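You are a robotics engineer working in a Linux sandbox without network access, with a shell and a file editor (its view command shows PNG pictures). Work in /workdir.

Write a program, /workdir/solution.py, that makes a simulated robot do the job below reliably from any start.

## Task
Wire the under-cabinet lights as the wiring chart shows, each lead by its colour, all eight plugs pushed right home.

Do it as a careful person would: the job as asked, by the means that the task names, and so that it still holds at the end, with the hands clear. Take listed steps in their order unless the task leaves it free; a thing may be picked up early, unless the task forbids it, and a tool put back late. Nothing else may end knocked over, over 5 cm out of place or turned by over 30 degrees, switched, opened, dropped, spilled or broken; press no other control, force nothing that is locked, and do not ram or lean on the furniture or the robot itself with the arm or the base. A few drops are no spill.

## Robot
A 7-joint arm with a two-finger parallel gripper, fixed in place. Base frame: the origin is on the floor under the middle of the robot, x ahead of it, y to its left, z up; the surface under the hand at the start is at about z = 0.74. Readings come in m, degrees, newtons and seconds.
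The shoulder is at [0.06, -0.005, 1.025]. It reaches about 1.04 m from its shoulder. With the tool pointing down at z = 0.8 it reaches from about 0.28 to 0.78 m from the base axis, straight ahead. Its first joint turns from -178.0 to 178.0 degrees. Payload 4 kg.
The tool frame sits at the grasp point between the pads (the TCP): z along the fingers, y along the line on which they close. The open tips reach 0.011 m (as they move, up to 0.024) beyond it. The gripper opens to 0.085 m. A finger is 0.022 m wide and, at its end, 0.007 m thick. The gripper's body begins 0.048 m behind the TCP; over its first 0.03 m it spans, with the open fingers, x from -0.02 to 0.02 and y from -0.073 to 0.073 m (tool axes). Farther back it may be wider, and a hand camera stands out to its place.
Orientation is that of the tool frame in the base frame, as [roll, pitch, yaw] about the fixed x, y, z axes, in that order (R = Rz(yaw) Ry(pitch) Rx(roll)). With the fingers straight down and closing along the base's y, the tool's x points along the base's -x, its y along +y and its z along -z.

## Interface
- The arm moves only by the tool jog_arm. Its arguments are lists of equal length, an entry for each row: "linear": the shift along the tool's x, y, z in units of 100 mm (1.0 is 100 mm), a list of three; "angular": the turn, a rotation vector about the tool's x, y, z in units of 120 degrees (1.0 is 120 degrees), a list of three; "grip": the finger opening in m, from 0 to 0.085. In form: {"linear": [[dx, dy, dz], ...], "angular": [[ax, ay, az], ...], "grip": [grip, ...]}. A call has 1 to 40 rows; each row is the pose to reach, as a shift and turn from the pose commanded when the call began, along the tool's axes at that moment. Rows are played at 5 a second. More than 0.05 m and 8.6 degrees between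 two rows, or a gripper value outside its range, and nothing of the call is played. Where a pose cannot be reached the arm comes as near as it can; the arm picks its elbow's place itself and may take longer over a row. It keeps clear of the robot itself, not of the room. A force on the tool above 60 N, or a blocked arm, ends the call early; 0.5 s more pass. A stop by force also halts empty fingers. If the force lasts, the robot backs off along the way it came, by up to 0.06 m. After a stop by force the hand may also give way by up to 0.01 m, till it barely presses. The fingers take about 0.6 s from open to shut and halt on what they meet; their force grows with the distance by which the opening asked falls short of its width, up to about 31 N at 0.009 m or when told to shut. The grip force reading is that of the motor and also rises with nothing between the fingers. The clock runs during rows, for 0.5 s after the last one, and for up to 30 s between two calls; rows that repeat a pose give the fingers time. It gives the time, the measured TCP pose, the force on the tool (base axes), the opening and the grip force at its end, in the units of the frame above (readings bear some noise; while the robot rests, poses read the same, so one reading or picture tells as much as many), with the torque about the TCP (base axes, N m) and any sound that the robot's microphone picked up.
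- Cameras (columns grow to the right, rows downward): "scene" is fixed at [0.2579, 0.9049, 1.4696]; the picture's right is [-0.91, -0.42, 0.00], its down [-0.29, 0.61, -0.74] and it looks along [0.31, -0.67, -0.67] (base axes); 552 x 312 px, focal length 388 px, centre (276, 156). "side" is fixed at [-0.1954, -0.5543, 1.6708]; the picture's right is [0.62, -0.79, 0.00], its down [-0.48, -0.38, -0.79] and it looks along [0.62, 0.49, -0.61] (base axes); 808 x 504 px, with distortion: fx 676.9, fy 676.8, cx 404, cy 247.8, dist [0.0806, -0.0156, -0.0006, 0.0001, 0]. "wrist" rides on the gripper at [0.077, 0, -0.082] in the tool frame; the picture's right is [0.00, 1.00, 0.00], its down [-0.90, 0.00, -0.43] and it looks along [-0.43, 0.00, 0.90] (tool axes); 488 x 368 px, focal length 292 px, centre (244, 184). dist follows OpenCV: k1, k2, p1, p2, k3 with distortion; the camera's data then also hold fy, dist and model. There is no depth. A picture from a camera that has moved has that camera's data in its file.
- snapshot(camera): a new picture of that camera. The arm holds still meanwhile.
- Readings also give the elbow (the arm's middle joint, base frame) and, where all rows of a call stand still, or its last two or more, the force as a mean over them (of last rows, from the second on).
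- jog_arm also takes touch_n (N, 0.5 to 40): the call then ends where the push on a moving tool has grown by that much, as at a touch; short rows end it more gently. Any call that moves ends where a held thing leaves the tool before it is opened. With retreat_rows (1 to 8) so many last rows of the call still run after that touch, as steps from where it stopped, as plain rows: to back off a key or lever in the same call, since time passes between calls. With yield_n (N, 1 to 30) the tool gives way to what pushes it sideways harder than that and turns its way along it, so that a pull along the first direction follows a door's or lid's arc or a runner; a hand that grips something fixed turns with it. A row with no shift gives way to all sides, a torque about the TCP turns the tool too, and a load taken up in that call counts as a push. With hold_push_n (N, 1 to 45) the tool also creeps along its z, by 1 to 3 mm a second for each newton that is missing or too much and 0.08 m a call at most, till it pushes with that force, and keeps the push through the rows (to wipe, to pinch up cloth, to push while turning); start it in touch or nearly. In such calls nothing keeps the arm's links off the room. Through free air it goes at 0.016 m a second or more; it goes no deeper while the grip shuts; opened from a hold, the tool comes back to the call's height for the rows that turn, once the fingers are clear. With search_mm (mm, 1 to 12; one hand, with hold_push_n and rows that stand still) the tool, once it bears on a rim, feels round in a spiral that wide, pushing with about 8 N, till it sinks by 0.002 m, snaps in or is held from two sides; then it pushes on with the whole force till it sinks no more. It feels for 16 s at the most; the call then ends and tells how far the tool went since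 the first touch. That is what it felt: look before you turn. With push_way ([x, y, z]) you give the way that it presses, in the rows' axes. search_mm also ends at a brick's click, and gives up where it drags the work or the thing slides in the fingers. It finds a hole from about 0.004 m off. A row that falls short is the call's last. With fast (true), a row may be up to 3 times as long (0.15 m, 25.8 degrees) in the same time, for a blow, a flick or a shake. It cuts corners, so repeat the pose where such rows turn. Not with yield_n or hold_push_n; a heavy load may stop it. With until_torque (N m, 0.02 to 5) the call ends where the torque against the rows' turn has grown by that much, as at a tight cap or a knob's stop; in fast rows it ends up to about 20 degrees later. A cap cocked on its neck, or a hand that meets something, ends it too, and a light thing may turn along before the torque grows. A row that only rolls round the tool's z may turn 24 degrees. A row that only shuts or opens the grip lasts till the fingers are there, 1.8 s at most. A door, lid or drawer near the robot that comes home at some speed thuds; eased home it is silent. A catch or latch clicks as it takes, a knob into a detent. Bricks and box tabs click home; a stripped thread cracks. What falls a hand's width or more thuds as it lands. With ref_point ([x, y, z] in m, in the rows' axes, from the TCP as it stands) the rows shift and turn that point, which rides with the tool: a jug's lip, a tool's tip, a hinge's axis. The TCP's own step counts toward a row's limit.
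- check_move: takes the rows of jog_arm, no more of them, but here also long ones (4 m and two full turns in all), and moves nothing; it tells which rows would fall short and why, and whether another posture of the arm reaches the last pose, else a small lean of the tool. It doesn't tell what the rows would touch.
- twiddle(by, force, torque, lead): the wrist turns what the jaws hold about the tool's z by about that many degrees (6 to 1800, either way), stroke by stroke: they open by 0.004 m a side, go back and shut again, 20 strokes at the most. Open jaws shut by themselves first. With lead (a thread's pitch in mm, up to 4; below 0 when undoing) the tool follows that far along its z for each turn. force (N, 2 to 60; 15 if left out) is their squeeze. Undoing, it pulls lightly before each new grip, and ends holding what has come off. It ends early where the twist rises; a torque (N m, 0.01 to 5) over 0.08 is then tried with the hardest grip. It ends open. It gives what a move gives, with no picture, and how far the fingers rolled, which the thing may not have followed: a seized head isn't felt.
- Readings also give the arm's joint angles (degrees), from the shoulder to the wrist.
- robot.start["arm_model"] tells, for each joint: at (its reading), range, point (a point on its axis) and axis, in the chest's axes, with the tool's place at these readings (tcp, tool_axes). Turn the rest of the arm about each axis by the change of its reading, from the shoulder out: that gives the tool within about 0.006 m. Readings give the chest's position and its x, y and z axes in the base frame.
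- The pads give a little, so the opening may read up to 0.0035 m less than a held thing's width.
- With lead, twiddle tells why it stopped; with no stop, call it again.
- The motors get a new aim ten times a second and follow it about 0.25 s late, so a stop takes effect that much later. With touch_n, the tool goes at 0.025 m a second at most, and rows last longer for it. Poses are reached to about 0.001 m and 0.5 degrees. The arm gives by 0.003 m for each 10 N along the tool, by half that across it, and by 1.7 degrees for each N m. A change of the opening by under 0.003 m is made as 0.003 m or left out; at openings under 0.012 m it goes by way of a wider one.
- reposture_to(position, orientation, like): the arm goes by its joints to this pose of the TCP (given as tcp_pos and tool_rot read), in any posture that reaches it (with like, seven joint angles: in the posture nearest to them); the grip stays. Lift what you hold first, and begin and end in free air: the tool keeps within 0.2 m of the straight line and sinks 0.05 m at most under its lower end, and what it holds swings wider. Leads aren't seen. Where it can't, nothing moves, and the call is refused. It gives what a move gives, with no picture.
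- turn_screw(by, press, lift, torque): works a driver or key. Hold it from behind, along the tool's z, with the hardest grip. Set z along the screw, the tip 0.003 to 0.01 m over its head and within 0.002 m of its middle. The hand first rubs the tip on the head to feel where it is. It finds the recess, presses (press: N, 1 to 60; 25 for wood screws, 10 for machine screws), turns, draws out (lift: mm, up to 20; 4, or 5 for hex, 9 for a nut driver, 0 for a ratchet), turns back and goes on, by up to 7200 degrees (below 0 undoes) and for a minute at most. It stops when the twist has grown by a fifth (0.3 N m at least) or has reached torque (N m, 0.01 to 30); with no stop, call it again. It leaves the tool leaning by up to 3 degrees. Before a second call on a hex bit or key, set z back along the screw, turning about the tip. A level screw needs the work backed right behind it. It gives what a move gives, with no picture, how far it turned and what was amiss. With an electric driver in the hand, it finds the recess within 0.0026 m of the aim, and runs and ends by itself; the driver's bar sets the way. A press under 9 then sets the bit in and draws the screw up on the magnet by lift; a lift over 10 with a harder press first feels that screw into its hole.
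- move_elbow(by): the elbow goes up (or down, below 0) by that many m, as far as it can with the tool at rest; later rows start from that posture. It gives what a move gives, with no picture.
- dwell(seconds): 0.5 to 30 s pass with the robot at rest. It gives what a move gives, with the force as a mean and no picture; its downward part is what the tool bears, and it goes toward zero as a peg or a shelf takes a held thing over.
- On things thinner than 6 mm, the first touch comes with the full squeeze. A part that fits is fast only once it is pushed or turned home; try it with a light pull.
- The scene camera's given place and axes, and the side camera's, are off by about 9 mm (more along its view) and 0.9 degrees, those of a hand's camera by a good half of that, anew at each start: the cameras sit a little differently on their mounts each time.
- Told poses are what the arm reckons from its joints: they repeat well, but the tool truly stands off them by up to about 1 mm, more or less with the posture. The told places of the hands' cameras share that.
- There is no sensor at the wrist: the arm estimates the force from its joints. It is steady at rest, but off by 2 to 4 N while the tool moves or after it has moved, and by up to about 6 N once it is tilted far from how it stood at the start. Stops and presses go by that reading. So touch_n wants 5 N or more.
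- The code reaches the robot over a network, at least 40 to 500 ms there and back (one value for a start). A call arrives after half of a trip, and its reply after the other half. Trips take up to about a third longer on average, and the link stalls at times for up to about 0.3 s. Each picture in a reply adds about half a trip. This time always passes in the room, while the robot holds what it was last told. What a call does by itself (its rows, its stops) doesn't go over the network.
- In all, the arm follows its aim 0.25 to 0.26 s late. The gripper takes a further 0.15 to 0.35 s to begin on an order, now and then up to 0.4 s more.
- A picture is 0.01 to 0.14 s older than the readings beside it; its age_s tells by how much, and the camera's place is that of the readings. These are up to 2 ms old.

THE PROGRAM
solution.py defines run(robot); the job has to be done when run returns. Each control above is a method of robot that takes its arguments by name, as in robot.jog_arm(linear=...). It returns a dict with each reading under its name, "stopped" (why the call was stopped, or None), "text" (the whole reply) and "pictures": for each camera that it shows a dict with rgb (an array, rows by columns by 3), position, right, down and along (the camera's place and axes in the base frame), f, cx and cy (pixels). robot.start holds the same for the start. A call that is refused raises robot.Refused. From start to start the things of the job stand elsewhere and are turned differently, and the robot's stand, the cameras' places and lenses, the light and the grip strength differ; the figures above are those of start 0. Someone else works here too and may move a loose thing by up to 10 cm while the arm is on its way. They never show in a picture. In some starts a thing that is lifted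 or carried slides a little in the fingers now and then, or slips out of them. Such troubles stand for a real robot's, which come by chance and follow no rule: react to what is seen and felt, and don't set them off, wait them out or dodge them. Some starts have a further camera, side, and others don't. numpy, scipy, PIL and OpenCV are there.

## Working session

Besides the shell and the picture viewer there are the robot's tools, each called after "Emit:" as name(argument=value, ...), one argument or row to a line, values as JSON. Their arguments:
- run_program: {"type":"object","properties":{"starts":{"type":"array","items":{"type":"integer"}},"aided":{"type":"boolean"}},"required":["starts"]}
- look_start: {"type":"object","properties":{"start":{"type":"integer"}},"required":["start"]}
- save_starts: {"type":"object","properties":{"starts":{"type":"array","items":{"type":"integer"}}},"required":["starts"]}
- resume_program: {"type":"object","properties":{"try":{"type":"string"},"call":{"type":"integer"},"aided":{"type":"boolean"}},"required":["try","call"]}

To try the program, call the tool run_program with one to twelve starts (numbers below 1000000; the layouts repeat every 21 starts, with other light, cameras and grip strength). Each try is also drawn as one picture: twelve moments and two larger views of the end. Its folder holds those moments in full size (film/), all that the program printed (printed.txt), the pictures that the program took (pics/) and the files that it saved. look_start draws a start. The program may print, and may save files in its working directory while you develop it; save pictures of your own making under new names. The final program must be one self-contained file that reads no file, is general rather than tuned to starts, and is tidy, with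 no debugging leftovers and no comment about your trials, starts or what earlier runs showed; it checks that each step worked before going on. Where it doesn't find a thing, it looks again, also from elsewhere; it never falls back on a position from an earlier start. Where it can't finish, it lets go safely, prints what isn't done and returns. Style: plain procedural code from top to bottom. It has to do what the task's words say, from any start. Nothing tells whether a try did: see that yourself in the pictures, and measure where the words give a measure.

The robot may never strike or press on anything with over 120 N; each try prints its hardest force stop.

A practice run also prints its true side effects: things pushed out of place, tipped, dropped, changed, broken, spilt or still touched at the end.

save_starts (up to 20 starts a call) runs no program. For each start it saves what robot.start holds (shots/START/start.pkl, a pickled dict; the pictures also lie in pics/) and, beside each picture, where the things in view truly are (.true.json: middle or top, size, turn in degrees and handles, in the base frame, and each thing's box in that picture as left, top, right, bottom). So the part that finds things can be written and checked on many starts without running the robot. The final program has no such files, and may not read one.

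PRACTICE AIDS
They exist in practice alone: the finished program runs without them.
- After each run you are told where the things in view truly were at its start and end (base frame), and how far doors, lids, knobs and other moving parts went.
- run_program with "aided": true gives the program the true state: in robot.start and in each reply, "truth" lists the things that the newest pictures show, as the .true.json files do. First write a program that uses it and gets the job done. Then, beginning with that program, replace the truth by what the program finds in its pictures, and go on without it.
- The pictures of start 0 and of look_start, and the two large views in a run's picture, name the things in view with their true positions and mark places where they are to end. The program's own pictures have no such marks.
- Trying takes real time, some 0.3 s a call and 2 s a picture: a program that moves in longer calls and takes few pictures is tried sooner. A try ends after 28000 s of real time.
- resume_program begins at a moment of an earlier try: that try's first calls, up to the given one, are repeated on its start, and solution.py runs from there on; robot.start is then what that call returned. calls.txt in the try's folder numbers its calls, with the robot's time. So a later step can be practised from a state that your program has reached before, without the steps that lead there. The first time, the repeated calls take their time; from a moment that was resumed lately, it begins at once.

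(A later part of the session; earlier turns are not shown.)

```bash
cd /workdir; cat src/a_head.py src/b_arm.py src/c_camera.py
```

```text
"""Plugs the four leads of the under-cabinet lights into the rail, as the wiring chart shows."""
from functools import cache
from itertools import permutations, product
from types import SimpleNamespace

import cv2
import numpy as np
from scipy import ndimage, sparse
from scipy.optimize import least_squares
from scipy.sparse.csgraph import dijkstra
from scipy.spatial.transform import Rotation

X, Y, Z = np.eye(3)

# The wiring chart, and the sockets as they follow each other along the rail, measured from its middle (m).
WIRING = {"black": ("OUT", "IN"), "red": ("A", "RANGE"), "blue": ("B", "SINK"), "white": ("C", "COFFEE")}
SOCKETS = {"SINK": 0.355, "OUT": 0.225, "IN": 0.078, "A": 0.026, "B": -0.026, "C": -0.078,
           "RANGE": -0.225, "COFFEE": -0.355}

# Sizes of the parts (m). Depths count from the sockets' face, heights from the floor.
TABLE, BOARD_TOP, SOCKET_Z, BOX_TOP = 0.740, 0.756, 0.7755, 0.806
BOARD_FRONT, BOX_BACK, SCREW_DEPTH, BOARD_BACK = -0.007, 0.045, 0.0545, 0.062
BOARD_HALF, BOXES_HALF, SCREWS = 0.42, 0.405, (0.40, 0.13, -0.13, -0.40)
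CHART_DEPTH, CHART_HEIGHT = 0.193, 0.265
PLUG_RADIUS, PLUG_HALF = 0.0075, 0.015
LEAD_LENGTH = {"black": 0.385, "red": 0.505, "blue": 0.585, "white": 0.523}

# Colours, on a scale on which the wooden top's green is 1.
WOOD = np.array([1.23, 1.0, 0.70])
CORD_SHADES = {"black": (0.33, 0.30, 0.27), "red": (1.1, 0.42, 0.36), "blue": (0.45, 0.58, 0.98), "white": (1.4, 1.37, 1.3)}

# The arm and the hand (m).
SHOULDER = np.array([0.06, 0.0, 1.025])
UPPER_ARM, FOREARM, WRIST_TO_TCP, WRIST_NEAR, WRIST_FAR = 0.4208, 0.3143, 0.3095, 0.262, 0.718
CAMERA, CAMERA_PITCH = np.array([0.077, 0.0, -0.082]), np.radians(25)
TIP, PAD_HALF, BITE, OPEN = 0.0237, 0.011, 0.008, 0.085
DOWN = np.diag([1.0, -1.0, -1.0])

# Heights at which a plug lies and is carried over the rail, and from which the hand comes down on it (m).
LYING, CARRIED, HOVER = TABLE + PLUG_RADIUS, 0.86, 0.08
HIGH = 0.93
MAP_STEP = 0.002


# ---------------------------------------------------------------- the arm

def pose_of(reading):
    return np.array(reading["tcp_pos"], float), Rotation.from_euler("xyz", reading["tool_rot"], degrees=True).as_matrix()


def turn(rotation_vector):
    return cv2.Rodrigues(np.asarray(rotation_vector, float))[0]


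def heading(angle):
    return np.array([np.cos(angle), np.sin(angle), 0.0])


def frame_of(angle, tilt, roll):
    """A plug's axes: x along its pin, which points along the angle and dips by the tilt."""
    return turn(angle * Z) @ turn(tilt * Y) @ turn(roll * X)


def angle_of(vector):
    return np.arctan2(vector[1], vector[0])


def wrapped(angle):
    return (angle + np.pi) % (2 * np.pi) - np.pi


def wrist_of(place, axes):
    """Where the wrist stands, seen from the shoulder."""
    return place - WRIST_TO_TCP * axes[:, 2] - SHOULDER


def tilt_and_yaw(axes, near):
    """Splits tool axes into a tilt from the vertical and a yaw, counted in the turn nearest to the given one."""
    hinge = np.array([axes[1, 2], -axes[0, 2], 0.0])
    size = np.linalg.norm(hinge)
    tilt = hinge / max(size, 1e-9) * np.arctan2(size, -axes[2, 2])
    return tilt, near + wrapped(angle_of(turn(-tilt) @ axes[:, 0]) - near)


def posture(place, axes):
    """The joint angles (degrees) that give a pose with the elbow straight up; None if the wrist can't get there."""
    wrist = wrist_of(place, axes)
    span, bearing = np.linalg.norm(wrist), angle_of(wrist)
    if not WRIST_NEAR < span < WRIST_FAR:
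        return None
    elbow = np.arccos((span ** 2 - UPPER_ARM ** 2 - FOREARM ** 2) / (2 * UPPER_ARM * FOREARM))
    shoulder = np.arccos(wrist[2] / span) - np.arcsin(FOREARM * np.sin(elbow) / span)
    hand = (turn(bearing * Z) @ turn((shoulder + elbow) * Y)).T @ axes
    twist, bend = np.arctan2(hand[1, 2], hand[0, 2]), np.arccos(hand[2, 2])
    return np.degrees([bearing, shoulder, 0.0, elbow, -twist, bend, np.arctan2(hand[2, 1], hand[2, 0])])


def reachable(place, axes):
    """Whether the arm gets to a pose with its last two joints clear of their stops."""
    joints = posture(place, axes)
    return joints is not None and joints[5] < 108 and abs(joints[6]) < 162


def way_to(job, place, axes, step):
    """Poses along the straight line to a pose, turning the way round that the last joint allows."""
    wound = angle_of(wrist_of(job.place, job.axes)) + np.radians(job.reading["joint angles"][6])
    start = np.r_[(job.place, *tilt_and_yaw(job.axes, wound))]
    end = np.r_[place, start[3:]] if axes is None else np.r_[(place, *tilt_and_yaw(axes, angle_of(wrist_of(place, axes))))]
    change = end - start
    count = int(np.ceil(max(1, np.linalg.norm(change[:3]) / step, np.linalg.norm(change[3:]) / np.radians(7.5))))
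    states = np.linspace(start, end, count + 1)[1:]
    return [(state[:3], turn(state[3:6]) @ turn(state[6] * Z) @ DOWN) for state in states]


def note(job, reading):
    job.reading = reading
    job.place, job.axes = pose_of(reading)


def move(job, place, axes=None, grip=None, step=0.04, **stops):
    """Takes the tool straight to a pose; False if it was stopped or fell short."""
    job.grip = job.grip if grip is None else grip
    poses = way_to(job, place, axes, step)
    for first in range(0, len(poses), 40):
        rows = poses[first:first + 40]
        linear = [(job.axes.T @ (p - job.place) / 0.1).tolist() for p, _ in rows]
        angular = [(Rotation.from_matrix(job.axes.T @ a).as_rotvec(degrees=True) / 120).tolist() for _, a in rows]
        note(job, job.robot.jog_arm(linear=linear, angular=angular, grip=[float(job.grip)] * len(rows), **stops))
        if job.reading["stopped"] or "out of reach" in job.reading["text"]:
            return False
    return True


def set_grip(job, opening):
    job.grip = opening
    note(job, job.robot.jog_arm(linear=[[0.0] * 3] * 2, angular=[[0.0] * 3] * 2, grip=[float(opening)] * 2))


def swing(job, place, axes):
    """Goes by the joints to a pose high over the table, so that the elbow, which wanders in straight moves, is up again."""
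    try:
        note(job, job.robot.reposture_to(position=place.tolist(), like=posture(place, axes).tolist(),
                                         orientation=Rotation.from_matrix(axes).as_euler("xyz", degrees=True).tolist()))
    except job.robot.Refused:
        move(job, place, axes)


def rise(job, height):
    """Lifts the fingertips straight up to a height, if they are below it."""
    missing = height - (job.place + TIP * job.axes[:, 2])[2]
    if missing > 0.002:
        move(job, job.place + missing * Z, step=0.03)


def finger_outline(opening, side):
    """Points on the edges of one finger and its links, in the tool frame."""
    ups = np.arange(0, 0.09, 0.008)
    halves = np.interp(ups, (0.02, 0.047), (PAD_HALF, 0.02))
    outsides = np.interp(ups, (0.012, 0.03, 0.047, 0.088), (opening / 2 + 0.0075, opening / 2 + 0.014, opening / 2 + 0.032, 0.07))
    tip = np.interp(opening, (0.03, OPEN), (TIP, 0.012))
    return np.array([(x, side * y, tip - up) for up, half, outside in zip(ups, halves, outsides)
                     for x in (-half, half) for y in (opening / 2, outside)])


def block(low, high):
    return np.array(list(product(*zip(low, high))))


@cache
def hand_outline(opening):
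    """Points on the fingers, the camera and the wrist, in the tool frame."""
    wrist = [0.05 * heading(angle) - back * Z for angle in np.radians(np.arange(0, 360, 45)) for back in (0.1, 0.17, 0.24)]
    camera = block(CAMERA - (0.015, 0.045, 0.025), CAMERA + (0.018, 0.045, 0.008))
    return np.vstack([finger_outline(opening, -1), finger_outline(opening, 1), camera, wrist])


def ground(job, points):
    """The height of the rail or the chart under points, with a margin all round; 0 over the bare table."""
    depth, across = points[..., 0] - job.face, abs(points[..., 1] - job.middle)
    height = (BOARD_TOP + 0.002) * ((depth > BOARD_FRONT - 0.002) & (depth < BOARD_BACK + 0.002) & (across < BOARD_HALF + 0.002))
    height = np.where((depth > -0.002) & (depth < BOX_BACK + 0.002) & (across < BOXES_HALF + 0.002), BOX_TOP, height)
    if job.chart:
        local = (points - job.chart.foot) @ job.chart.axes
        slope = CHART_HEIGHT * (1 - (abs(local[..., 0] - CHART_DEPTH / 2) - 0.003) / (CHART_DEPTH / 2))
        height = np.where((slope > 0) & (abs(local[..., 1]) < job.chart.half + 0.008), TABLE + slope, height)
    return height


def has_room(job, place, axes, opening):
    points = place + hand_outline(opening) @ axes.T
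    return bool(np.all(points[:, 2] > ground(job, points)))


def travel(job, place, axes, grip):
    """Takes the empty hand to a pose, over the rail and round the chart."""
    rise(job, BOX_TOP + 0.02)
    if job.chart and not all(has_room(job, *pose, grip) for pose in way_to(job, place, axes, 0.02)):
        before = np.array([job.chart.foot[0] - 0.14, np.inf, np.inf])
        move(job, np.minimum(job.place, before))
        move(job, np.minimum(place, before), axes, grip)
    return move(job, place, axes, grip)


# ---------------------------------------------------------------- pictures

def project(view, mount, points):
    """The pixels of points, with the error of the camera's mount (a shift and a turn) put right."""
    local = (points - view.place - view.axes @ mount[:3]) @ (view.axes @ turn(mount[3:]))
    return local[..., :2] / np.maximum(local[..., 2:], 0.02) * view.f + view.centre


def make_view(picture, reading):
    """A picture with its colours scaled so that the wooden top has the same colour in any light."""
    left, _, right = np.linalg.svd(np.array([picture[key] for key in ("right", "down", "along")], float).T)
    rgb = np.asarray(picture["rgb"], np.float32) + 2
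    red, green, blue = np.moveaxis(cv2.GaussianBlur(rgb, (0, 0), 1.5), -1, 0)
    wood = (red > 1.02 * green) & (red < 1.6 * green) & (blue < 0.82 * green) & (green > 45)
    gains = WOOD / (np.median(rgb[wood], axis=0) if wood.any() else 150)
    place, axes = pose_of(reading)
    return SimpleNamespace(place=np.array(picture["position"], float), axes=left @ right, f=picture["f"],
                           centre=np.array([picture["cx"], picture["cy"]]) - 0.5, rgb=rgb * gains.astype(np.float32),
                           fingers=[place + finger_outline(reading["opening"], side) @ axes.T for side in (-1, 1)])


def look(job):
    return make_view(job.robot.snapshot(camera="wrist")["pictures"]["wrist"], job.reading)


def view_pose(target, distance):
    """A pose from which the camera looks down on a point as steeply as the arm can with its wrist well out, or None."""
    outward = angle_of(target - SHOULDER)
    for lean, turned in product(np.radians((0, 8, -8, 16, -16, 24, -24, 32, 40, 48)), (0, 0.3, 0.6)):
        tilt = turn(lean * np.cross(heading(outward), Z))
        axes = tilt @ turn(turned * outward * Z) @ turn(-CAMERA_PITCH * Y) @ DOWN
        place = target + distance * tilt @ Z - axes @ CAMERA
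        if reachable(place, axes) and np.linalg.norm(wrist_of(place, axes)[:2]) > 0.3:
            return place, axes
    return None


def look_at(job, targets, distance):
    """Views of points on the table, taken in turn with the fingers wide open."""
    views = []
    for pose in (view_pose(target, distance) for target in targets):
        if pose and pose[0][2] > HIGH:
            limit = job.chart.foot[0] - 0.05 if job.chart else np.inf
            if job.place[2] < HIGH or job.grip < OPEN:
                travel(job, np.array([min(job.place[0], limit), job.place[1], max(job.place[2], HIGH + 0.01)]), job.axes, OPEN)
            swing(job, *pose)
        elif pose:
            travel(job, *pose, OPEN)
        views += [look(job)] if pose else []
    return views


def outline(view, mount, solids, margin):
    """The pixels that convex solids cover in a view."""
    covered = np.zeros(view.rgb.shape[:2], np.uint8)
    for solid in solids:
        cv2.fillConvexPoly(covered, cv2.convexHull(project(view, mount, solid).round().astype(np.int32)), 1)
    return cv2.dilate(covered, np.ones((2 * margin + 1,) * 2, np.uint8))


def sample(view, mount, points, solids=()):
    """The colours that a view shows at a grid of points, and where neither fingers nor solids hide them."""
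    hidden = outline(view, mount, view.fingers, 8 if mount.any() else 16) | outline(view, mount, solids, 1)
    pixels = project(view, mount, points).astype(np.float32)
    return (cv2.remap(view.rgb, pixels, None, cv2.INTER_LINEAR),
            cv2.remap(np.pad(1 - hidden[2:-2, 2:-2], 2), pixels, None, cv2.INTER_NEAREST) > 0)


def plane(origin, first, second, counts, step):
    """A grid of points, whose rows follow the first axis and whose columns the second."""
    return origin + step * (np.arange(counts[0])[:, None, None] * first + np.arange(counts[1])[None, :, None] * second)


def mosaic(views, mount, points, solids=()):
    """The map of a level grid of points, each from the view that looks down on it most steeply."""
    colours, steepest = np.zeros(points.shape, np.float32), np.zeros(points.shape[:2])
    for view in views:
        rgb, seen = sample(view, mount, points, solids)
        ray = view.place - points
        steepness = seen * ray[..., 2] / np.linalg.norm(ray, axis=-1)
        better = steepness > steepest
        colours[better], steepest[better] = rgb[better], steepness[better]
    return colours, steepest > 0


def is_wood(colours):
    red, green, blue = np.moveaxis(colours, -1, 0)
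    return (red > 1.08 * green) & (red < 1.55 * green) & (blue < 0.85 * green) & (green > 0.4)


# ---------------------------------------------------------------- the rail

def find_board(views):
    """Rough x of the sockets' face and y of the middle, from the rail's dark board; None if it isn't in view."""
    points = plane(np.array([0.25, -0.8, BOARD_TOP]), X, Y, (300, 900), MAP_STEP)
    colours, seen = mosaic(views, np.zeros(6), points)
    colours = cv2.GaussianBlur(colours, (0, 0), 0.7)
    wood = (seen & is_wood(colours)).astype(np.float32)
    dark = (seen & (colours[..., 1] > 1.03 * colours[..., 0]) & (colours[..., 1] < 0.5)).astype(np.float32)
    length = int(2 * BOARD_HALF / MAP_STEP)
    inside, ledge = np.zeros((2, 36, length + 40), np.float32)
    inside[:28, 20:-20] = ledge[22:28, 20:-20] = 1
    fit = cv2.matchTemplate(wood, 1 - 2 * inside, cv2.TM_CCORR) + 2 * cv2.matchTemplate(dark, ledge, cv2.TM_CCORR)
    _, _, _, (column, row) = cv2.minMaxLoc(fit)
    if dark[row + 22:row + 28, column + 20:column + 20 + length].mean() < 0.4:
        return None
    back, middle, _ = points[row + 28, column + 20 + length // 2]
    return back - BOARD_BACK, middle


def find_mark(view, mount, guess, kind, spread):
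    """The pixel of a socket's hole, a ringed hole or a screw's head near a guessed point, or None."""
    step, half = 0.0004, 13
    count = int(spread / step)
    first = X if kind == "screw" else Z
    corner = guess - (count + half) * step * (first + Y)
    rgb, seen = sample(view, mount, plane(corner, first, Y, (2 * (count + half) + 1,) * 2, step))
    if seen.mean() < 0.9:
        return None
    radius = step * np.hypot(*np.mgrid[-half:half + 1, -half:half + 1])
    pattern = {"hole": radius > 0.0035, "ring": abs(radius - 0.0037) < 0.0005, "screw": radius < 0.0035}[kind]
    match = cv2.matchTemplate(rgb.mean(-1), cv2.GaussianBlur(pattern.astype(np.float32), (0, 0), 1.3), cv2.TM_CCOEFF_NORMED)
    _, best, _, (column, row) = cv2.minMaxLoc(match)
    if best < (0.55 if kind == "ring" else 0.75):
        return None
    return project(view, mount, guess + step * ((row - count) * first + (column - count) * Y))


def measure_rail(views, face, middle):
    """Fits the sockets' places and the error of the camera's mount to the holes and screws in the views.

    Returns the mount, the sockets' places and how many views agree on each."""
    kinds = ["ring" if name == "OUT" else "hole" for name in SOCKETS] + ["screw"] * len(SCREWS)
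    heights = np.array([SOCKET_Z] * len(SOCKETS) + [BOARD_TOP] * len(SCREWS))
    depths = np.array([0.0] * len(SOCKETS) + [SCREW_DEPTH] * len(SCREWS))
    nominal = np.array([*SOCKETS.values(), *SCREWS])

    def marks(fit):
        return np.c_[fit[6] + depths + fit[8] * nominal, fit[7] + nominal + fit[9:], heights]

    def misses(fit):
        points = marks(fit)
        return np.array([project(views[v], fit[:6], points[m]) - pixel for v, m, pixel in sightings]).reshape(-1, 2)

    def residual(fit):
        return np.r_[misses(fit).ravel(), fit[:3] / 0.01, fit[3:6] / 0.015, fit[8] / 0.01, fit[9:] / 0.001]

    fit = np.r_[np.zeros(6), face, middle, 0.0, np.zeros(len(kinds))]
    for spread in (0.017, 0.007, 0.004):
        sightings = []
        for (v, view), (m, point) in product(enumerate(views), enumerate(marks(fit))):
            ray = (view.place - point) / np.linalg.norm(view.place - point)
            facing = ray[2] > 0.7 if kinds[m] == "screw" else ray[0] < -0.35 and abs(ray[1]) < 0.55
            pixel = find_mark(view, fit[:6], point, kinds[m], spread) if facing else None
            if pixel is not None:
                sightings.append((v, m, pixel))
        for loss in ("soft_l1", "cauchy"):
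            fit = least_squares(residual, fit, loss=loss, x_scale=0.001).x
    agreeing = [m for (_, m, _), miss in zip(sightings, misses(fit)) if np.linalg.norm(miss) < 2.5]
    return fit[:6], dict(zip(SOCKETS, marks(fit))), np.bincount(agreeing, minlength=len(kinds))[:len(SOCKETS)]


def face_view(job, place):
    """A view of the sockets' face, with the camera at a place before it and turned round as far as the wrist allows."""
    for yaw in np.radians((180, 170, -170, 160, -160, 150, -150)):
        axes = turn(yaw * Z) @ turn(np.radians(20) * Y) @ DOWN
        if reachable(place - axes @ CAMERA, axes):
            move(job, place - axes @ CAMERA, axes)
            return [look(job)]
    return []


def learn_rail(job):
    """Finds the rail and its sockets and trues up the camera on them; False if they aren't all seen."""
    views = []
    for x in (0.52, 0.62, 0.42):
        views += look_at(job, [np.array([x, y, TABLE]) for y in (-0.12, 0.2, 0.52)], 0.36)
        board = find_board(views)
        if board:
            break
    else:
        return False
    face, middle = board
    for shift in (0.0, 0.05, -0.05):
        for y in (0.28, 0.07, -0.07, -0.28):
            views += face_view(job, np.array([face - 0.115, middle + y + shift, 0.94]))
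        views += look_at(job, [np.array([face + 0.025 + shift, middle + y, BOARD_TOP]) for y in (0.13, -0.13)], 0.2)
        job.mount, job.sockets, sightings = measure_rail(views, face, middle)
        if sightings.min() >= 1 and sightings.sum() >= 10:
            job.face, job.middle, _ = np.mean(list(job.sockets.values()), axis=0)
            return True
    return False


def solids(job):
    """What hides the table from the camera: the rail in short lengths, the plugs in it and the chart."""
    found = []
    for front, back, half, top in ((BOARD_FRONT, BOARD_BACK, BOARD_HALF, BOARD_TOP), (0.0, BOX_BACK, BOXES_HALF, BOX_TOP)):
        cuts = job.middle + np.linspace(-half, half, 7)
        found += [block((job.face + front, right, TABLE), (job.face + back, left, top)) for right, left in zip(cuts, cuts[1:])]
    found += [job.sockets[name] + block((-0.036, -0.011, -0.011), (0.0, 0.011, 0.011)) for name in job.home]
    if job.chart:
        section = ((-0.002, 0.0), (CHART_DEPTH, 0.0), (CHART_DEPTH / 2, CHART_HEIGHT))
        found.append(np.array([job.chart.foot + job.chart.axes @ (x, side * (job.chart.half + 0.004), z)
                               for x, z in section for side in (-1, 1)]))
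    return found
```

```bash
cd /workdir; cat src/d_leads.py
```

```text
# ---------------------------------------------------------------- the leads

def ramp(values, low, high):
    return np.clip((values - low) / (high - low), 0, 1)


def plug_scores(colours, seen):
    """How much every point of a map looks like a plug of each colour (0 to 1)."""
    red, green, blue = np.moveaxis(np.log(np.maximum(colours, 0.02)), -1, 0)
    reddish, bluish = ramp(red - green, 0.42, 0.68), ramp(blue - red, 0.2, 0.55)
    scores = {"red": reddish, "blue": bluish,
              "black": ramp(-green, 0.4, 0.7) * ramp(blue - red, -0.6, -0.4) * (1 - reddish) * (1 - bluish),
              "white": ramp(blue - red, -0.42, -0.2) * (1 - bluish) * ramp(green, -0.2, 0.05)}
    return {colour: (score * seen).astype(np.float32) for colour, score in scores.items()}


def cord_scores(colours, seen):
    """The same for thin cords, whose hue runs into the wood's: by the nearest of the leads' and the wood's shades."""
    shades = [CORD_SHADES[colour] for colour in WIRING] + [light * WOOD for light in (0.52, 0.7, 0.95, 1.2)]
    distances = np.array([((np.sqrt(colours) - np.sqrt(shade, dtype=np.float32)) ** 2).sum(-1) for shade in shades])
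    weights = np.exp((distances.min(0) - distances) / 0.02)
    return dict(zip(WIRING, seen * weights / weights.sum(0)))


def plug_pattern(angle, step):
    """Weights that match a plug whose pin points along the angle; the body's full match is 1."""
    half = int(0.036 / step)
    x, y = step * np.mgrid[-half:half + 1, -half:half + 1]
    along, across = x * np.cos(angle) + y * np.sin(angle), abs(y * np.cos(angle) - x * np.sin(angle))

    def patch(rear, front, inner, outer):
        inside = (np.clip(np.minimum(along - rear, front - along) / step + 0.5, 0, 1)
                  * np.clip(np.minimum(across - inner, outer - across) / step + 0.5, 0, 1))
        return inside / inside.sum()

    pattern = (patch(-0.014, 0.014, -1, 0.008) + 0.15 * patch(-0.026, -0.014, -1, 0.004) + 0.1 * patch(-0.035, -0.026, -1, 0.003)
               - 0.6 * patch(-0.014, 0.014, 0.008, 0.014) - 0.25 * patch(0.014, 0.022, 0.0035, 0.009)
               - 0.15 * patch(-0.022, -0.014, 0.0055, 0.009) - 0.2 * patch(0.025, 0.034, -1, 0.004))
    return pattern.astype(np.float32)


def best_plugs(score, points, step, angles, count):
    """The best matches of a plug in a colour's map, as plugs with a place and the angle of the pin."""
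    best, best_angle, plugs = np.zeros_like(score), np.zeros_like(score), []
    for angle in angles:
        fit = cv2.filter2D(score, -1, plug_pattern(angle, step), borderType=cv2.BORDER_CONSTANT)
        best_angle[fit > best] = angle
        best = np.maximum(best, fit)
    while len(plugs) < count and best.max() > 0.68:
        cell = np.unravel_index(best.argmax(), best.shape)
        plugs.append(SimpleNamespace(place=points[cell].copy(), angle=float(best_angle[cell]), tilt=0.0, seat=None))
        away = points - points[cell]
        best[(np.linalg.norm(away, axis=-1) < 0.03) & (abs(away @ heading(best_angle[cell] + np.pi / 2)) < 0.012)] = 0
    return plugs


def silhouette(view, mount, pixels, pose, blur):
    """How far pixels are covered by a plug at a pose (x, y, z, angle, tilt, roll): its rounded body and the cord's sleeve."""
    frame = frame_of(*pose[3:])
    rear, front = project(view, mount, pose[:3] + np.outer((-0.01, 0.01), frame[:, 0]))
    ways = angle_of(front - rear) + np.radians(np.arange(0, 360, 10))
    normals = np.array([np.cos(ways), np.sin(ways)])
    scale = view.f / ((pose[:3] - view.place) @ view.axes[:, 2])
    outside = np.inf
    for centres, radii in ((block((-0.012, -0.0045, -0.0045), (0.012, 0.0045, 0.0045)), np.full(8, 0.003)),
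                           (np.outer((-0.015, -0.025), X), np.array([0.0047, 0.0028]))):
        extent = (project(view, mount, pose[:3] + centres @ frame.T) @ normals + scale * radii[:, None]).max(0)
        outside = np.minimum(outside, (pixels @ normals - extent).max(-1))
    return ramp(-outside, -blur, blur)


def measure_plug(job, views, plug):
    """The plug's place, angle and tilt in space, fitted to two close views; None if they don't show it near the expected place."""
    step, count = 0.0007, 85
    points = plane(plug.place - count * step * (X + Y), X, Y, (2 * count + 1,) * 2, step)
    shown, matrix, sums = [], np.zeros((3, 3)), np.zeros(3)
    for view in views:
        colours, seen = sample(view, job.mount, points, solids(job))
        score = plug_scores(colours, seen)[plug.colour]
        found = best_plugs(score, points, step, plug.angle + np.radians(np.arange(-42, 43, 6)), 1)
        if not found:
            return None
        near = seen & (np.linalg.norm(points - found[0].place, axis=-1) < 0.03)
        near &= abs((points - found[0].place) @ heading(found[0].angle + np.pi / 2)) < 0.016
        shown.append((view, project(view, job.mount, points[near]), score[near]))
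        ray = found[0].place - view.place - view.axes @ job.mount[:3]
        across = np.eye(3) - np.outer(ray, ray) / (ray @ ray)
        matrix, sums = matrix + across, sums + across @ found[0].place

    def residual(pose, blur):
        return np.concatenate([silhouette(view, job.mount, pixels, pose, blur) - score for view, pixels, score in shown])

    pose = np.r_[np.linalg.solve(matrix, sums), found[0].angle, 0.0, 0.2]
    for blur in (4.0, 1.5):
        pose = least_squares(residual, pose, args=(blur,), x_scale=(0.001,) * 3 + (0.05,) * 3, ftol=1e-4, max_nfev=25).x
    if not TABLE + 0.003 < pose[2] < TABLE + 0.04 or abs(pose[4]) > np.radians(60):
        return None
    resting = LYING + PLUG_HALF * abs(np.sin(pose[4]))
    pose[2] = resting if pose[2] < resting + 0.0035 else pose[2] - 0.0015
    return SimpleNamespace(colour=plug.colour, place=pose[:3], angle=pose[3], tilt=pose[4])


def find_chart(colours, seen, points):
    """The middle, axes and half width of the chart's front foot, or None if it isn't in view."""
    paper = seen & (colours[..., 2] > 0.82 * colours[..., 0]) & (colours[..., 1] > 0.6)
    paper = ndimage.binary_opening(ndimage.binary_closing(paper, np.ones((2, 2))), np.ones((4, 20)))
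    labels, count = ndimage.label(paper)
    for label in np.argsort(-np.bincount(labels.ravel())[1:])[:min(count, 3)] + 1:
        columns = np.flatnonzero((labels == label).any(0))
        edge = points[(labels == label)[:, columns].argmax(0), columns]
        third = len(edge) // 3
        if third < 25:
            continue
        slope = np.median((edge[third:, 0] - edge[:-third, 0]) / (edge[third:, 1] - edge[:-third, 1]))
        offset = np.median(edge[:, 0] - slope * edge[:, 1])
        ys = edge[abs(edge[:, 0] - slope * edge[:, 1] - offset) < 0.005, 1]
        if len(ys) > 70 and np.ptp(ys) < 0.5:
            middle = (ys.min() + ys.max()) / 2
            return SimpleNamespace(foot=np.array([offset + slope * middle, middle, TABLE]),
                                   axes=turn(-np.arctan(slope) * Z), half=np.ptp(ys) / 2)
    return None


def cell_of(table, place):
    cell = np.round((place - table.points[0, 0])[..., :2] / MAP_STEP).astype(int)
    return tuple(np.moveaxis(np.clip(cell, 0, np.array(table.points.shape[:2]) - 1), -1, 0))


def trace_cord(table, colour, start, end):
    """The cells of the cheapest way between two places on the map, which runs over the lead's own colour."""
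    covered = np.maximum(np.max(list(table.cords.values()), axis=0), ~table.seen)
    cost = 1 + (1 - table.cords[colour]) * (4 + 12 * (1 - covered))
    index = np.arange(cost.size).reshape(cost.shape)
    pairs = ((index[:-1], index[1:], 1), (index[:, :-1], index[:, 1:], 1),
             (index[:-1, :-1], index[1:, 1:], 1.4), (index[:-1, 1:], index[1:, :-1], 1.4))
    first, second = (np.concatenate([pair[k].ravel() for pair in pairs]) for k in (0, 1))
    length = np.concatenate([np.full(pair[0].size, pair[2]) for pair in pairs])
    graph = sparse.csr_matrix((length * (cost.flat[first] + cost.flat[second]), (first, second)), shape=(cost.size,) * 2)
    way, goal = [index[cell_of(table, start)]], index[cell_of(table, end)]
    _, previous = dijkstra(graph, directed=False, indices=goal, return_predecessors=True)
    while way[-1] != goal:
        way.append(previous[way[-1]])
    return np.unravel_index(way, cost.shape)


def free_sockets(job, colour):
    return [name for name in WIRING[colour] if name not in job.home]


def map_table(job, views):
    """What lies on the table: each colour's map, and the loose plugs of each lead."""
    points = plane(np.array([job.face - 0.3, job.middle - 0.7, LYING]), X, Y, (390, 700), MAP_STEP)
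    behind = points[int((0.3 + BOARD_BACK + 0.05) / MAP_STEP):] - PLUG_RADIUS * Z
    chart = find_chart(*mosaic(views, job.mount, behind), behind)
    if chart and (not job.chart or chart.half > job.chart.half - 0.02):
        job.chart = chart
    colours, seen = mosaic(views, job.mount, points, solids(job))
    wood = (seen & is_wood(colours)) | (ground(job, points) > 0) | ndimage.binary_dilation(ground(job, points) > 0, iterations=8) & ~seen
    seen &= cv2.morphologyEx(wood.astype(np.uint8), cv2.MORPH_CLOSE, np.ones((23, 23), np.uint8)) > 0
    scores = plug_scores(colours, seen)
    table = SimpleNamespace(points=points, seen=seen, plugs={}, cords=cord_scores(colours, seen))
    for colour in WIRING:
        wanted = len(free_sockets(job, colour))
        table.plugs[colour] = best_plugs(scores[colour], points, MAP_STEP, np.radians(np.arange(0, 360, 12)), wanted) if wanted else []
    return table


def anchor_of(job, colour):
    """Where the cord leaves the lead's plug that is home, or None if neither is."""
    return next((job.sockets[name] - 0.042 * X for name in WIRING[colour] if name in job.home), None)


def trace_leads(job, table):
    """Notes for each loose plug its cord's way, and how far along it other cords lie on top."""
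    ways = {}
    for colour, plugs in table.plugs.items():
        ends = [plug.place for plug in plugs] + [anchor_of(job, colour)]
        if len(ends) > 1 and ends[1] is not None:
            ways[colour] = trace_cord(table, colour, ends[0], ends[1])
    for colour, plugs in table.plugs.items():
        way, under = np.zeros((0, 3)), np.zeros(0, bool)
        if colour in ways:
            way = table.points[ways[colour]]
            under = np.zeros(len(way), bool)
            for other in set(ways) - {colour}:
                near = np.linalg.norm(way[:, None] - table.points[ways[other]], axis=-1).min(1) < 0.004
                for plug in table.plugs[other]:
                    near |= np.linalg.norm(way - plug.place, axis=-1) < 0.017
                under |= near & (table.cords[other][ways[colour]] > 0.35)
        for plug, order in zip(plugs, (1, -1)):
            plug.colour, plug.cord = colour, way[::order]
            plug.crossings = np.flatnonzero(np.diff(under[::order].astype(int), prepend=0) > 0) / max(len(way), 1)


def begun(job):
    return [colour for colour in WIRING if len(free_sockets(job, colour)) == 1]


def survey(job):
    """Maps the table, in ever wider rounds till the loose plug of a begun lead, or else every loose plug, is found."""
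    rounds = [[(-0.12, y) for y in (-0.36, 0.0, 0.36)], [(0.15, y) for y in (-0.34, 0.0, 0.34)],
              [(0.26, 0.5), (0.12, 0.17), (0.12, -0.17), (0.26, -0.5)], [(-0.05, y) for y in (-0.54, -0.18, 0.18, 0.54)]]
    rounds = [[np.array([job.face + x, job.middle + y, TABLE]) for x, y in spots] for spots in rounds]
    views = []
    for targets in [[job.spot]] * len(begun(job)[:1]) + rounds:
        views += look_at(job, sorted(targets, key=lambda target: target[1], reverse=job.place[1] > job.middle), 0.36)
        table = map_table(job, views)
        if all(len(table.plugs[colour]) == len(free_sockets(job, colour)) for colour in begun(job) or WIRING):
            break
    trace_leads(job, table)
    return table
```

```bash
cd /workdir; cat src/e_plan.py
```

```text
# ---------------------------------------------------------------- planning

def make_hold(plug, pitch, roll, opening):
    """A way to take a plug, with the camera on the pin's side, the wrist leaning back by the pitch and rolled about it.

    The bite is how far the fingertips reach past the plug's axis before the table stops them."""
    frame = frame_of(plug.angle, plug.tilt, roll)
    axes = frame @ turn(-pitch * Y) @ DOWN
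    place = plug.place - 0.0025 * frame[:, 0] - (TIP - BITE) * axes[:, 2]
    lowest = (place + hand_outline(opening) @ axes.T)[:, 2].min()
    back = max(TABLE + 0.0008 - lowest, 0) / -axes[2, 2]
    place = place - back * axes[:, 2]
    cost = abs(pitch - np.radians(8)) + abs(roll) + 20 * (0.026 - opening) + 60 * max(0.004 - BITE + back, 0)
    return SimpleNamespace(pitch=pitch, opening=opening, place=place, axes=axes, frame=frame,
                           offset=(place - plug.place) @ frame, bite=BITE - back, cost=cost)


def carry_pose(hold, place, angle):
    """The tool's pose that puts a held plug at a place with its pin along the angle; None if out of reach.

    The plug is rolled, or high up tilted nose up, no more than the arm's reach asks for."""
    high = place[2] > 1.05
    for lean in np.radians((30, 45, 60, 75, 90) if high else (0, 6, -6, 12, -12, 18, -18, 25, -25)):
        frame = frame_of(angle, -lean, 0.0) if high else frame_of(angle, 0.0, lean)
        pose = place + frame @ hold.offset, frame @ turn(-hold.pitch * Y) @ DOWN
        if reachable(*pose):
            return pose
    return None


def home_of(job, socket):
    return job.sockets[socket] - PLUG_HALF * X


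def plan_hold(job, plug, socket):
    """A good hold that takes a plug where it lies and also brings it to its socket, or None."""
    for roll, opening, pitch in product(np.radians((0, 5, -5, 10, -10)), (0.026, 0.021), np.radians((8, 15, 2))):
        hold = make_hold(plug, pitch, roll, opening)
        if fits(job, hold, socket):
            return hold
    holds = (make_hold(plug, pitch, roll, 0.021) for pitch, roll in product(np.radians((22, 29)), np.radians((0, 6, -6, 12, -12))))
    return next((hold for hold in holds if fits(job, hold, socket)), None)


def fits(job, hold, socket):
    return (hold.bite > 0.001 and reachable(hold.place, hold.axes) and reachable(hold.place + HOVER * Z, hold.axes)
            and has_room(job, hold.place, hold.axes, hold.opening)
            and all(carry_pose(hold, home_of(job, socket) - back * X, 0.0) for back in (0.0, 0.025)))


def clutter(table, place, angle, colour):
    """The share of the ground under a plug and the fingers beside it that other leads take up."""
    along, across = heading(angle), heading(angle + np.pi / 2)
    cells = cell_of(table, plane(place - 0.018 * (along + across), along, across, (17, 19), MAP_STEP))
    return sum(table.cords[other][cells].mean() for other in WIRING if other != colour)


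def way_out(job, plug):
    """The first waypoints (place, angle) of a plug just taken: off the table, low out from the chart, then up."""
    place, route = plug.place + (-0.03 * X if plug.seat else 0.02 * Z), []
    if job.chart and place[0] > job.chart.foot[0] - 0.04:
        route = [(place, plug.angle), (np.array([job.chart.foot[0] - 0.08, place[1], place[2]]), plug.angle)]
    return route + [(np.r_[(route[-1][0] if route else place)[:2], CARRIED], plug.angle)]


def way_in(job, socket, behind):
    """The last waypoints before a socket, with the cord trailing towards a place."""
    home = home_of(job, socket)
    side = 1 if behind[1] > home[1] else -1
    return [(np.array([job.face - 0.1, home[1] + 0.02 * side, CARRIED]), -side * np.radians(30)), (home - 0.025 * X + 0.045 * Z, 0.0)]


def way_over(job, colour, far, spot):
    """Waypoints that peel a lead up till it hangs over its far plug, and set that plug down on a spot."""
    away = (far - SHOULDER) * (1, 1, 0)
    start = far - away * max(1 - 0.72 / np.linalg.norm(away), 0)
    if job.chart:
        start[0] = min(start[0], job.chart.foot[0] - 0.04)
    touching = TABLE + LEAD_LENGTH[colour]
    route = []
    for place, height in ((start, touching - 0.05), (start, touching + 0.1), (spot, touching + 0.1), (spot, touching + 0.02)):
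        outward = angle_of(place - SHOULDER)
        route.append((np.r_[place[:2], height] + 0.06 * heading(outward), outward))
    return route


def clear_spot(job, table, colour):
    """The socket to fill first, and the clearest spot before the rail that is a slack lead's length from it."""
    taken = ndimage.gaussian_filter(np.maximum(np.max(list(table.cords.values()), axis=0), 0.3 * ~table.seen), 0.025 / MAP_STEP)
    options = []
    for (socket, other), ahead, slack, side in product(permutations(WIRING[colour]), (0.11, 0.14), (0.11, 0.15, 0.19, 0.23), (1, -1)):
        spot = np.array([job.face - ahead, job.sockets[socket][1] + side * (LEAD_LENGTH[colour] - slack), LYING])
        reach = np.linalg.norm((spot - SHOULDER)[:2])
        cost = 30 * taken[cell_of(table, spot)] + 2 * slack + abs(spot[1] - job.sockets[other][1])
        options.append((cost + 10 * max(reach - 0.66, 0.34 - reach, 0), socket, spot))
    return min(options, key=lambda option: option[0])[1:]


def plan_lead(job, table, plug, far):
    """The step for a lead's first plug: its far plug is laid before the rail on the way, unless it lies well there already."""
    socket, other = sorted(WIRING[plug.colour], key=lambda name: -abs(job.sockets[name][1] - (far or plug).place[1]))
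    if (far and not plug.seat and far.place[0] < job.face - 0.06 and plan_hold(job, far, other)
            and np.linalg.norm(far.place - job.sockets[socket]) < LEAD_LENGTH[plug.colour] - 0.08):
        spot, over = far.place, []
    else:
        socket, spot = clear_spot(job, table, plug.colour)
        over = way_over(job, plug.colour, (far or plug).place, spot)
    return SimpleNamespace(plug=plug, socket=socket, spot=spot, route=way_out(job, plug) + over + way_in(job, socket, spot))


def failures_at(job, plug):
    return sum(colour == plug.colour and np.linalg.norm(place - plug.place) < 0.05 for colour, place in job.failures)


def seated_plug(job, colour, socket):
    return SimpleNamespace(colour=colour, place=home_of(job, socket), angle=0.0, tilt=0.0, seat=socket)


def plan_next(job, table):
    """The next step: a begun lead is finished, or taken out again if its loose plug can't be had; else the topmost lead is begun."""
    for colour in begun(job):
        socket, far = free_sockets(job, colour)[0], next(iter(table.plugs[colour]), None)
        if far and failures_at(job, far) < 2 and plan_hold(job, far, socket):
            route = way_out(job, far) + way_in(job, socket, anchor_of(job, colour))
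            return SimpleNamespace(plug=far, socket=socket, spot=far.place, route=route)
        return plan_lead(job, table, seated_plug(job, colour, next(name for name in WIRING[colour] if name != socket)), far)
    options = []
    for colour, plugs in table.plugs.items():
        for plug, far in permutations((plugs + [None, None])[:2]):
            step = plug and plan_lead(job, table, plug, far)
            hold = step and plan_hold(job, plug, step.socket)
            if hold:
                cost = hold.cost + 5 * clutter(table, plug.place, plug.angle, colour) + 2 * failures_at(job, plug) + 3 * (far is None)
                options.append((cost + np.sum(5.0 - 3.0 * plug.crossings) + 4 * (np.mean([end.place[0] for end in plugs]) - job.face), step))
    return min(options, key=lambda option: option[0])[1] if options else None
```

```bash
cd /workdir; cat src/f_hands.py src/g_run.py src/z_dev.py
```

```text
# ---------------------------------------------------------------- handling

def holds_plug(job):
    return job.grip == 0 and 0.011 < job.reading["opening"] < 0.0185


def let_go(job):
    set_grip(job, 0.026)
    rise(job, BOX_TOP + 0.02)


def close_views(job, plug, socket):
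    """Two close views of a plug, one from beside it and one from where the hand will come down."""
    hold = plan_hold(job, plug, socket)
    above, views = hold.place + HOVER * Z, []
    along, across = heading(plug.angle), heading(plug.angle + np.pi / 2)
    for roll, side in product(np.radians((10, 25, 0, 40)), (1, -1)):
        axes = turn(-side * roll * along) @ hold.axes
        place = above + 0.12 * side * across - 0.02 * along + hold.axes @ CAMERA - axes @ CAMERA
        if reachable(place, axes) and has_room(job, place - 0.005 * Z, axes, 0.05):
            travel(job, place, axes, 0.05)
            views.append(look(job))
            break
    travel(job, above, hold.axes, 0.05)
    return views + [look(job)]


def grasp(job, plug, hold):
    """Comes down on a plug and shuts the fingers, a little higher each time that they catch a cord with it."""
    move(job, hold.place + 0.025 * Z, hold.axes, hold.opening, step=0.02)
    move(job, hold.place, hold.axes, step=0.005, touch_n=10)
    while job.place[2] - hold.place[2] < hold.bite:
        hold.offset = ((job.place - plug.place) @ hold.frame) * (1, 0, 1)
        set_grip(job, 0.0)
        if holds_plug(job) or job.reading["opening"] < 0.011:
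            break
        set_grip(job, hold.opening + 0.003)
        move(job, job.place + 0.003 * Z)
    return holds_plug(job)


def pick(job, plug, socket):
    """Measures a loose plug from close by and takes it; returns the hold, or None."""
    views = close_views(job, plug, socket)
    plug = measure_plug(job, views, plug) if len(views) > 1 else None
    hold = plug and plan_hold(job, plug, socket)
    return hold if hold and grasp(job, plug, hold) else None


def unplug(job, plug):
    """Draws a plug straight out of its socket; returns the hold, or None."""
    hold = plan_hold(job, plug, plug.seat)
    if not (hold and travel(job, hold.place + HOVER * Z, hold.axes, hold.opening) and grasp(job, plug, hold)):
        return None
    move(job, job.place - 0.035 * X, step=0.004)
    if not holds_plug(job):
        return None
    job.home.remove(plug.seat)
    return hold


def carry(job, hold, route):
    """Takes the held plug along waypoints, passing over those out of reach; False if it is lost or held back."""
    for pose in filter(None, (carry_pose(hold, place, angle) for place, angle in route)):
        aloft = min(job.place[2], pose[0][2]) > 1.05 and np.linalg.norm((pose[0] - job.place)[:2]) > 0.05
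        (swing if aloft else move)(job, *pose)
        if not holds_plug(job) or np.linalg.norm(job.reading["force"]) > 15:
            return False
    return True


def push(job, goal):
    """Pushes the held plug on from 14 mm before its goal and eases off again; tells if it is home, missed the hole or jammed."""
    aim, unloaded = -0.014, job.reading["force"][0]
    for stride in (0.012,) + (0.005,) * 8:
        move(job, job.place + stride * X, step=0.003)
        depth, force = (job.place - goal)[0], unloaded - job.reading["force"][0]
        aim = depth if job.reading["stopped"] else aim + stride
        outcome = "home" if "snap" in job.reading["text"] else "missed" if depth < -0.0075 and force > 12 else "jammed"
        if outcome != "jammed" or force > 46 or depth > 0.004 or job.reading["stopped"] or not holds_plug(job):
            break
    move(job, job.place + (depth - aim) * X, step=0.006)
    return outcome


def push_home(job, hold, socket):
    """Pushes the held plug in till it snaps home, trying a little to each side if the pin misses the hole."""
    for left, up in ((0, 0), (0, -1), (0, 1), (1, 0), (-1, 0)):
        goal, axes = carry_pose(hold, home_of(job, socket) + 0.0035 * (left * Y + up * Z), 0.0)
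        if not (move(job, goal - 0.02 * X, axes, step=0.015) and move(job, goal - 0.014 * X, axes, step=0.005) and holds_plug(job)):
            break
        outcome = push(job, goal)
        if outcome == "home":
            return True
        move(job, job.place - 0.02 * X, step=0.005)
        if outcome == "jammed":
            break
    return False


def put_down(job, hold):
    """Lays the held plug on the table before the rail, straight across from where it is."""
    here, angle = job.place - hold.offset[2] * Z, angle_of(job.axes[:, 0])
    place = np.array([job.face - 0.11, here[1], LYING])
    for point in (np.r_[here[:2], CARRIED], np.r_[place[:2], CARRIED], place + 0.02 * Z):
        carry(job, hold, [(point, angle)])
    move(job, job.place - 0.02 * Z, step=0.005, touch_n=8)


def wire_plug(job, step):
    """Takes one plug to its socket and lets go; False if it isn't home afterwards."""
    hold = unplug(job, step.plug) if step.plug.seat else pick(job, step.plug, step.socket)
    home = hold is not None and carry(job, hold, step.route) and push_home(job, hold, step.socket)
    if home:
        job.home.append(step.socket)
        job.spot = step.spot
    elif hold and holds_plug(job):
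        put_down(job, hold)
    let_go(job)
    return home


def check_sockets(job):
    """Strikes off the sockets that show no plug of their colour; returns the step for a plug that stands proud, if one does."""
    views = look_at(job, [np.array([job.face - 0.01, job.middle + y, SOCKET_Z]) for y in (0.29, 0.0, -0.29)], 0.22)
    step = None
    for colour, socket in ((colour, name) for colour, names in WIRING.items() for name in names):
        points = plane(job.sockets[socket] + (-0.045, -0.008, 0.003), X, Y, (70, 33), 0.0005)
        body = points[plug_scores(*mosaic(views, job.mount, points))[colour].mean(1) > 0.65, 0, 0]
        if len(body) < 16:
            job.home.remove(socket)
        elif job.sockets[socket][0] - body.min() > 2 * PLUG_HALF + 0.004:
            plug = seated_plug(job, colour, socket)
            step = SimpleNamespace(plug=plug, socket=socket, spot=plug.place, route=[])
    return step


def wire_leads(job):
    """Works plug by plug, looking anew before each, till all are seen to be home; False if it gives up."""
    while len(job.failures) < 12:
        if len(job.home) < len(SOCKETS):
            step = plan_next(job, survey(job))
        else:
            step = check_sockets(job)
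            if not step and len(job.home) == len(SOCKETS):
                return True
        done = step is not None and wire_plug(job, step)
        if not done or step.plug.seat:
            job.failures.append((step.plug.colour, step.plug.place) if step else (None, None))
    return False


def run(robot):
    place, axes = pose_of(robot.start)
    job = SimpleNamespace(robot=robot, reading=robot.start, place=place, axes=axes, grip=OPEN, chart=None, home=[],
                          failures=[], spot=None)
    if not learn_rail(job):
        print("Not done: the rail's sockets weren't found, so nothing was plugged in.")
        return
    finished = wire_leads(job)
    rise(job, HIGH)
    missing = ", ".join(name for name in SOCKETS if name not in job.home)
    if finished:
        print("All eight plugs are home.")
    else:
        print(f"Not done: no plug is home in {missing}." if missing else "Not done: a plug doesn't look to be right home.")


# ================= development wrapper (not part of the final program) =================
import pickle as _pk, time as _tm, traceback as _tb
_LOG = []; _PICS = []; _J = [None]; _T0 = _tm.time()
def _f(v):
    if isinstance(v, SimpleNamespace): return '{' + ' '.join(f'{k}={_f(x)}' for k, x in vars(v).items() if k not in ('cord', 'axes', 'frame', 'view', 'points', 'seen', 'cords', 'rgb', 'fingers', 'robot')) + '}'
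    if isinstance(v, dict): return '{' + ' '.join(f'{k}:{_f(x)}' for k, x in v.items()) + '}'
    if isinstance(v, np.ndarray): return '(' + ','.join(f'{x:.4g}' if abs(x) > 1e-4 else '0' for x in np.round(v.ravel()[:9], 4)) + ')'
    if isinstance(v, (list, tuple)): return '[' + ' '.join(_f(x) for x in v) + ']'
    if isinstance(v, (float, np.floating)): return f'{v:.3f}'
    return str(v)
class _R:
    def __init__(s, r): s.r = r; s.n = 0; s.start = r.start; s.Refused = r.Refused; s.last = r.start
    def __getattr__(s, name):
        def call(**kw):
            s.n += 1; r = getattr(s.r, name)(**kw)
            if name == 'snapshot':
                _PICS.append(({k: v for k, v in s.last.items() if k not in ('pictures', 'arm_model')}, {'pictures': {k: dict(p, rgb=np.array(p['rgb'])) for k, p in r['pictures'].items()}}, s.n))
                _LOG.append(f'  #{s.n} pic {len(_PICS) - 1}')
                tr = r.get('truth'); _PICS[-1][1]['truth'] = tr
                if tr and s.last['tcp_pos'][2] < 0.87:
                    near = [t for t in tr if 'plug' in t['name'] and np.linalg.norm(np.array(t['centre']) - s.last['tcp_pos']) < 0.11]
                    t = min(near, key=lambda t: np.linalg.norm(np.array(t['centre']) - s.last['tcp_pos']), default=None)
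                    if t: _LOG.append(f"  true {t['name']} {t['centre']} tilt {t.get('tilt')} yaw {t.get('yaw')} {t.get('foot_top_z')} in hand {_f((np.array(t['centre']) - s.last['tcp_pos']) @ pose_of(s.last)[1])}")
            elif 'tcp_pos' in r:
                s.last = r
                extra = [l[:150] for l in r['text'].split('\n') if l.split(':')[0] not in ('clock', 'tcp_pos', 'tool_rot', 'force', 'moment', 'opening', 'grip_force', 'joint angles', 'elbow', 'chest position', 'chest axes', 'mean force', "joints allow a turn about the tool's z of")]
                _LOG.append(f"  #{s.n} t{r['clock']:.0f}/{_tm.time() - _T0:.0f} {_f(np.array(r['tcp_pos']))} F{_f(np.array(r['force']))} o{r['opening'] * 1000:.1f} J{_f(np.round(r['joint angles']))} " + ' | '.join(extra))
            return r
        return call
def _scene(job):
    r = job.robot.r.snapshot(camera='scene'); job.robot.n += 1
    _PICS.append(({k: v for k, v in job.reading.items() if k not in ('pictures', 'arm_model')}, {'pictures': {k: dict(p, rgb=np.array(p['rgb'])) for k, p in r['pictures'].items()}, 'truth': r.get('truth')}, job.robot.n))
    _LOG.append(f'  scene pic {len(_PICS) - 1} tcp {_f(job.place)} ' + ' '.join(f"{t['name'][:3]}{_f(np.array(t['centre']))}" for t in r.get('truth') or [] if 'plug' in t['name'] and t['centre'][2] > 0.78))
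def _wrap(name, show):
    if name not in globals(): return
    f = globals()[name]
    def g(*a, **k):
        if a and isinstance(a[0], SimpleNamespace) and hasattr(a[0], 'home'): _J[0] = a[0]
        if show: _LOG.append(f'> {name} ' + ' '.join(_f(x) for x in a[1:] if not (isinstance(x, SimpleNamespace) and hasattr(x, 'cords'))))
        r = f(*a, **k); _LOG.append(f'< {name} {_f(r)}'[:900]); return r
    globals()[name] = g
for _n in ('measure_rail', 'survey', 'plan_next', 'measure_plug', 'push', 'carry', 'wire_plug', 'held_place', 'find_board'): _wrap(_n, False)
_swing0 = swing
def swing(job, place, axes):
    if job.grip == 0 and _FILM: _scene(job)
    _swing0(job, place, axes)
    if job.grip == 0 and _FILM: _scene(job)
_push0 = push
def push(job, goal):
    if _FILM: look(job)
    return _push0(job, goal)
_FILM = True
for _n in ('pick', 'unplug', 'push_home', 'put_down', 'check_sockets', 'nudge', 'pull_cord', 'relay', 'free_plug', 'press_home'): _wrap(_n, True)
_run = run
def run(robot):
    try: _run(_R(robot))
    except Exception: print(_tb.format_exc()[-900:])
    j = _J[0]
    if j is not None:
        _LOG.append(f'chart {_f(j.chart)} failures {_f(j.failures)}'); print([c for c, _ in j.failures], f'real {_tm.time() - _T0:.0f}s')
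        _pk.dump({k: v for k, v in vars(j).items() if k != 'robot'}, open('job.pkl', 'wb'))
    open('log.txt', 'w').write('\n'.join(_LOG) + '\n'); _pk.dump(_PICS, open('log.pkl', 'wb'))
```

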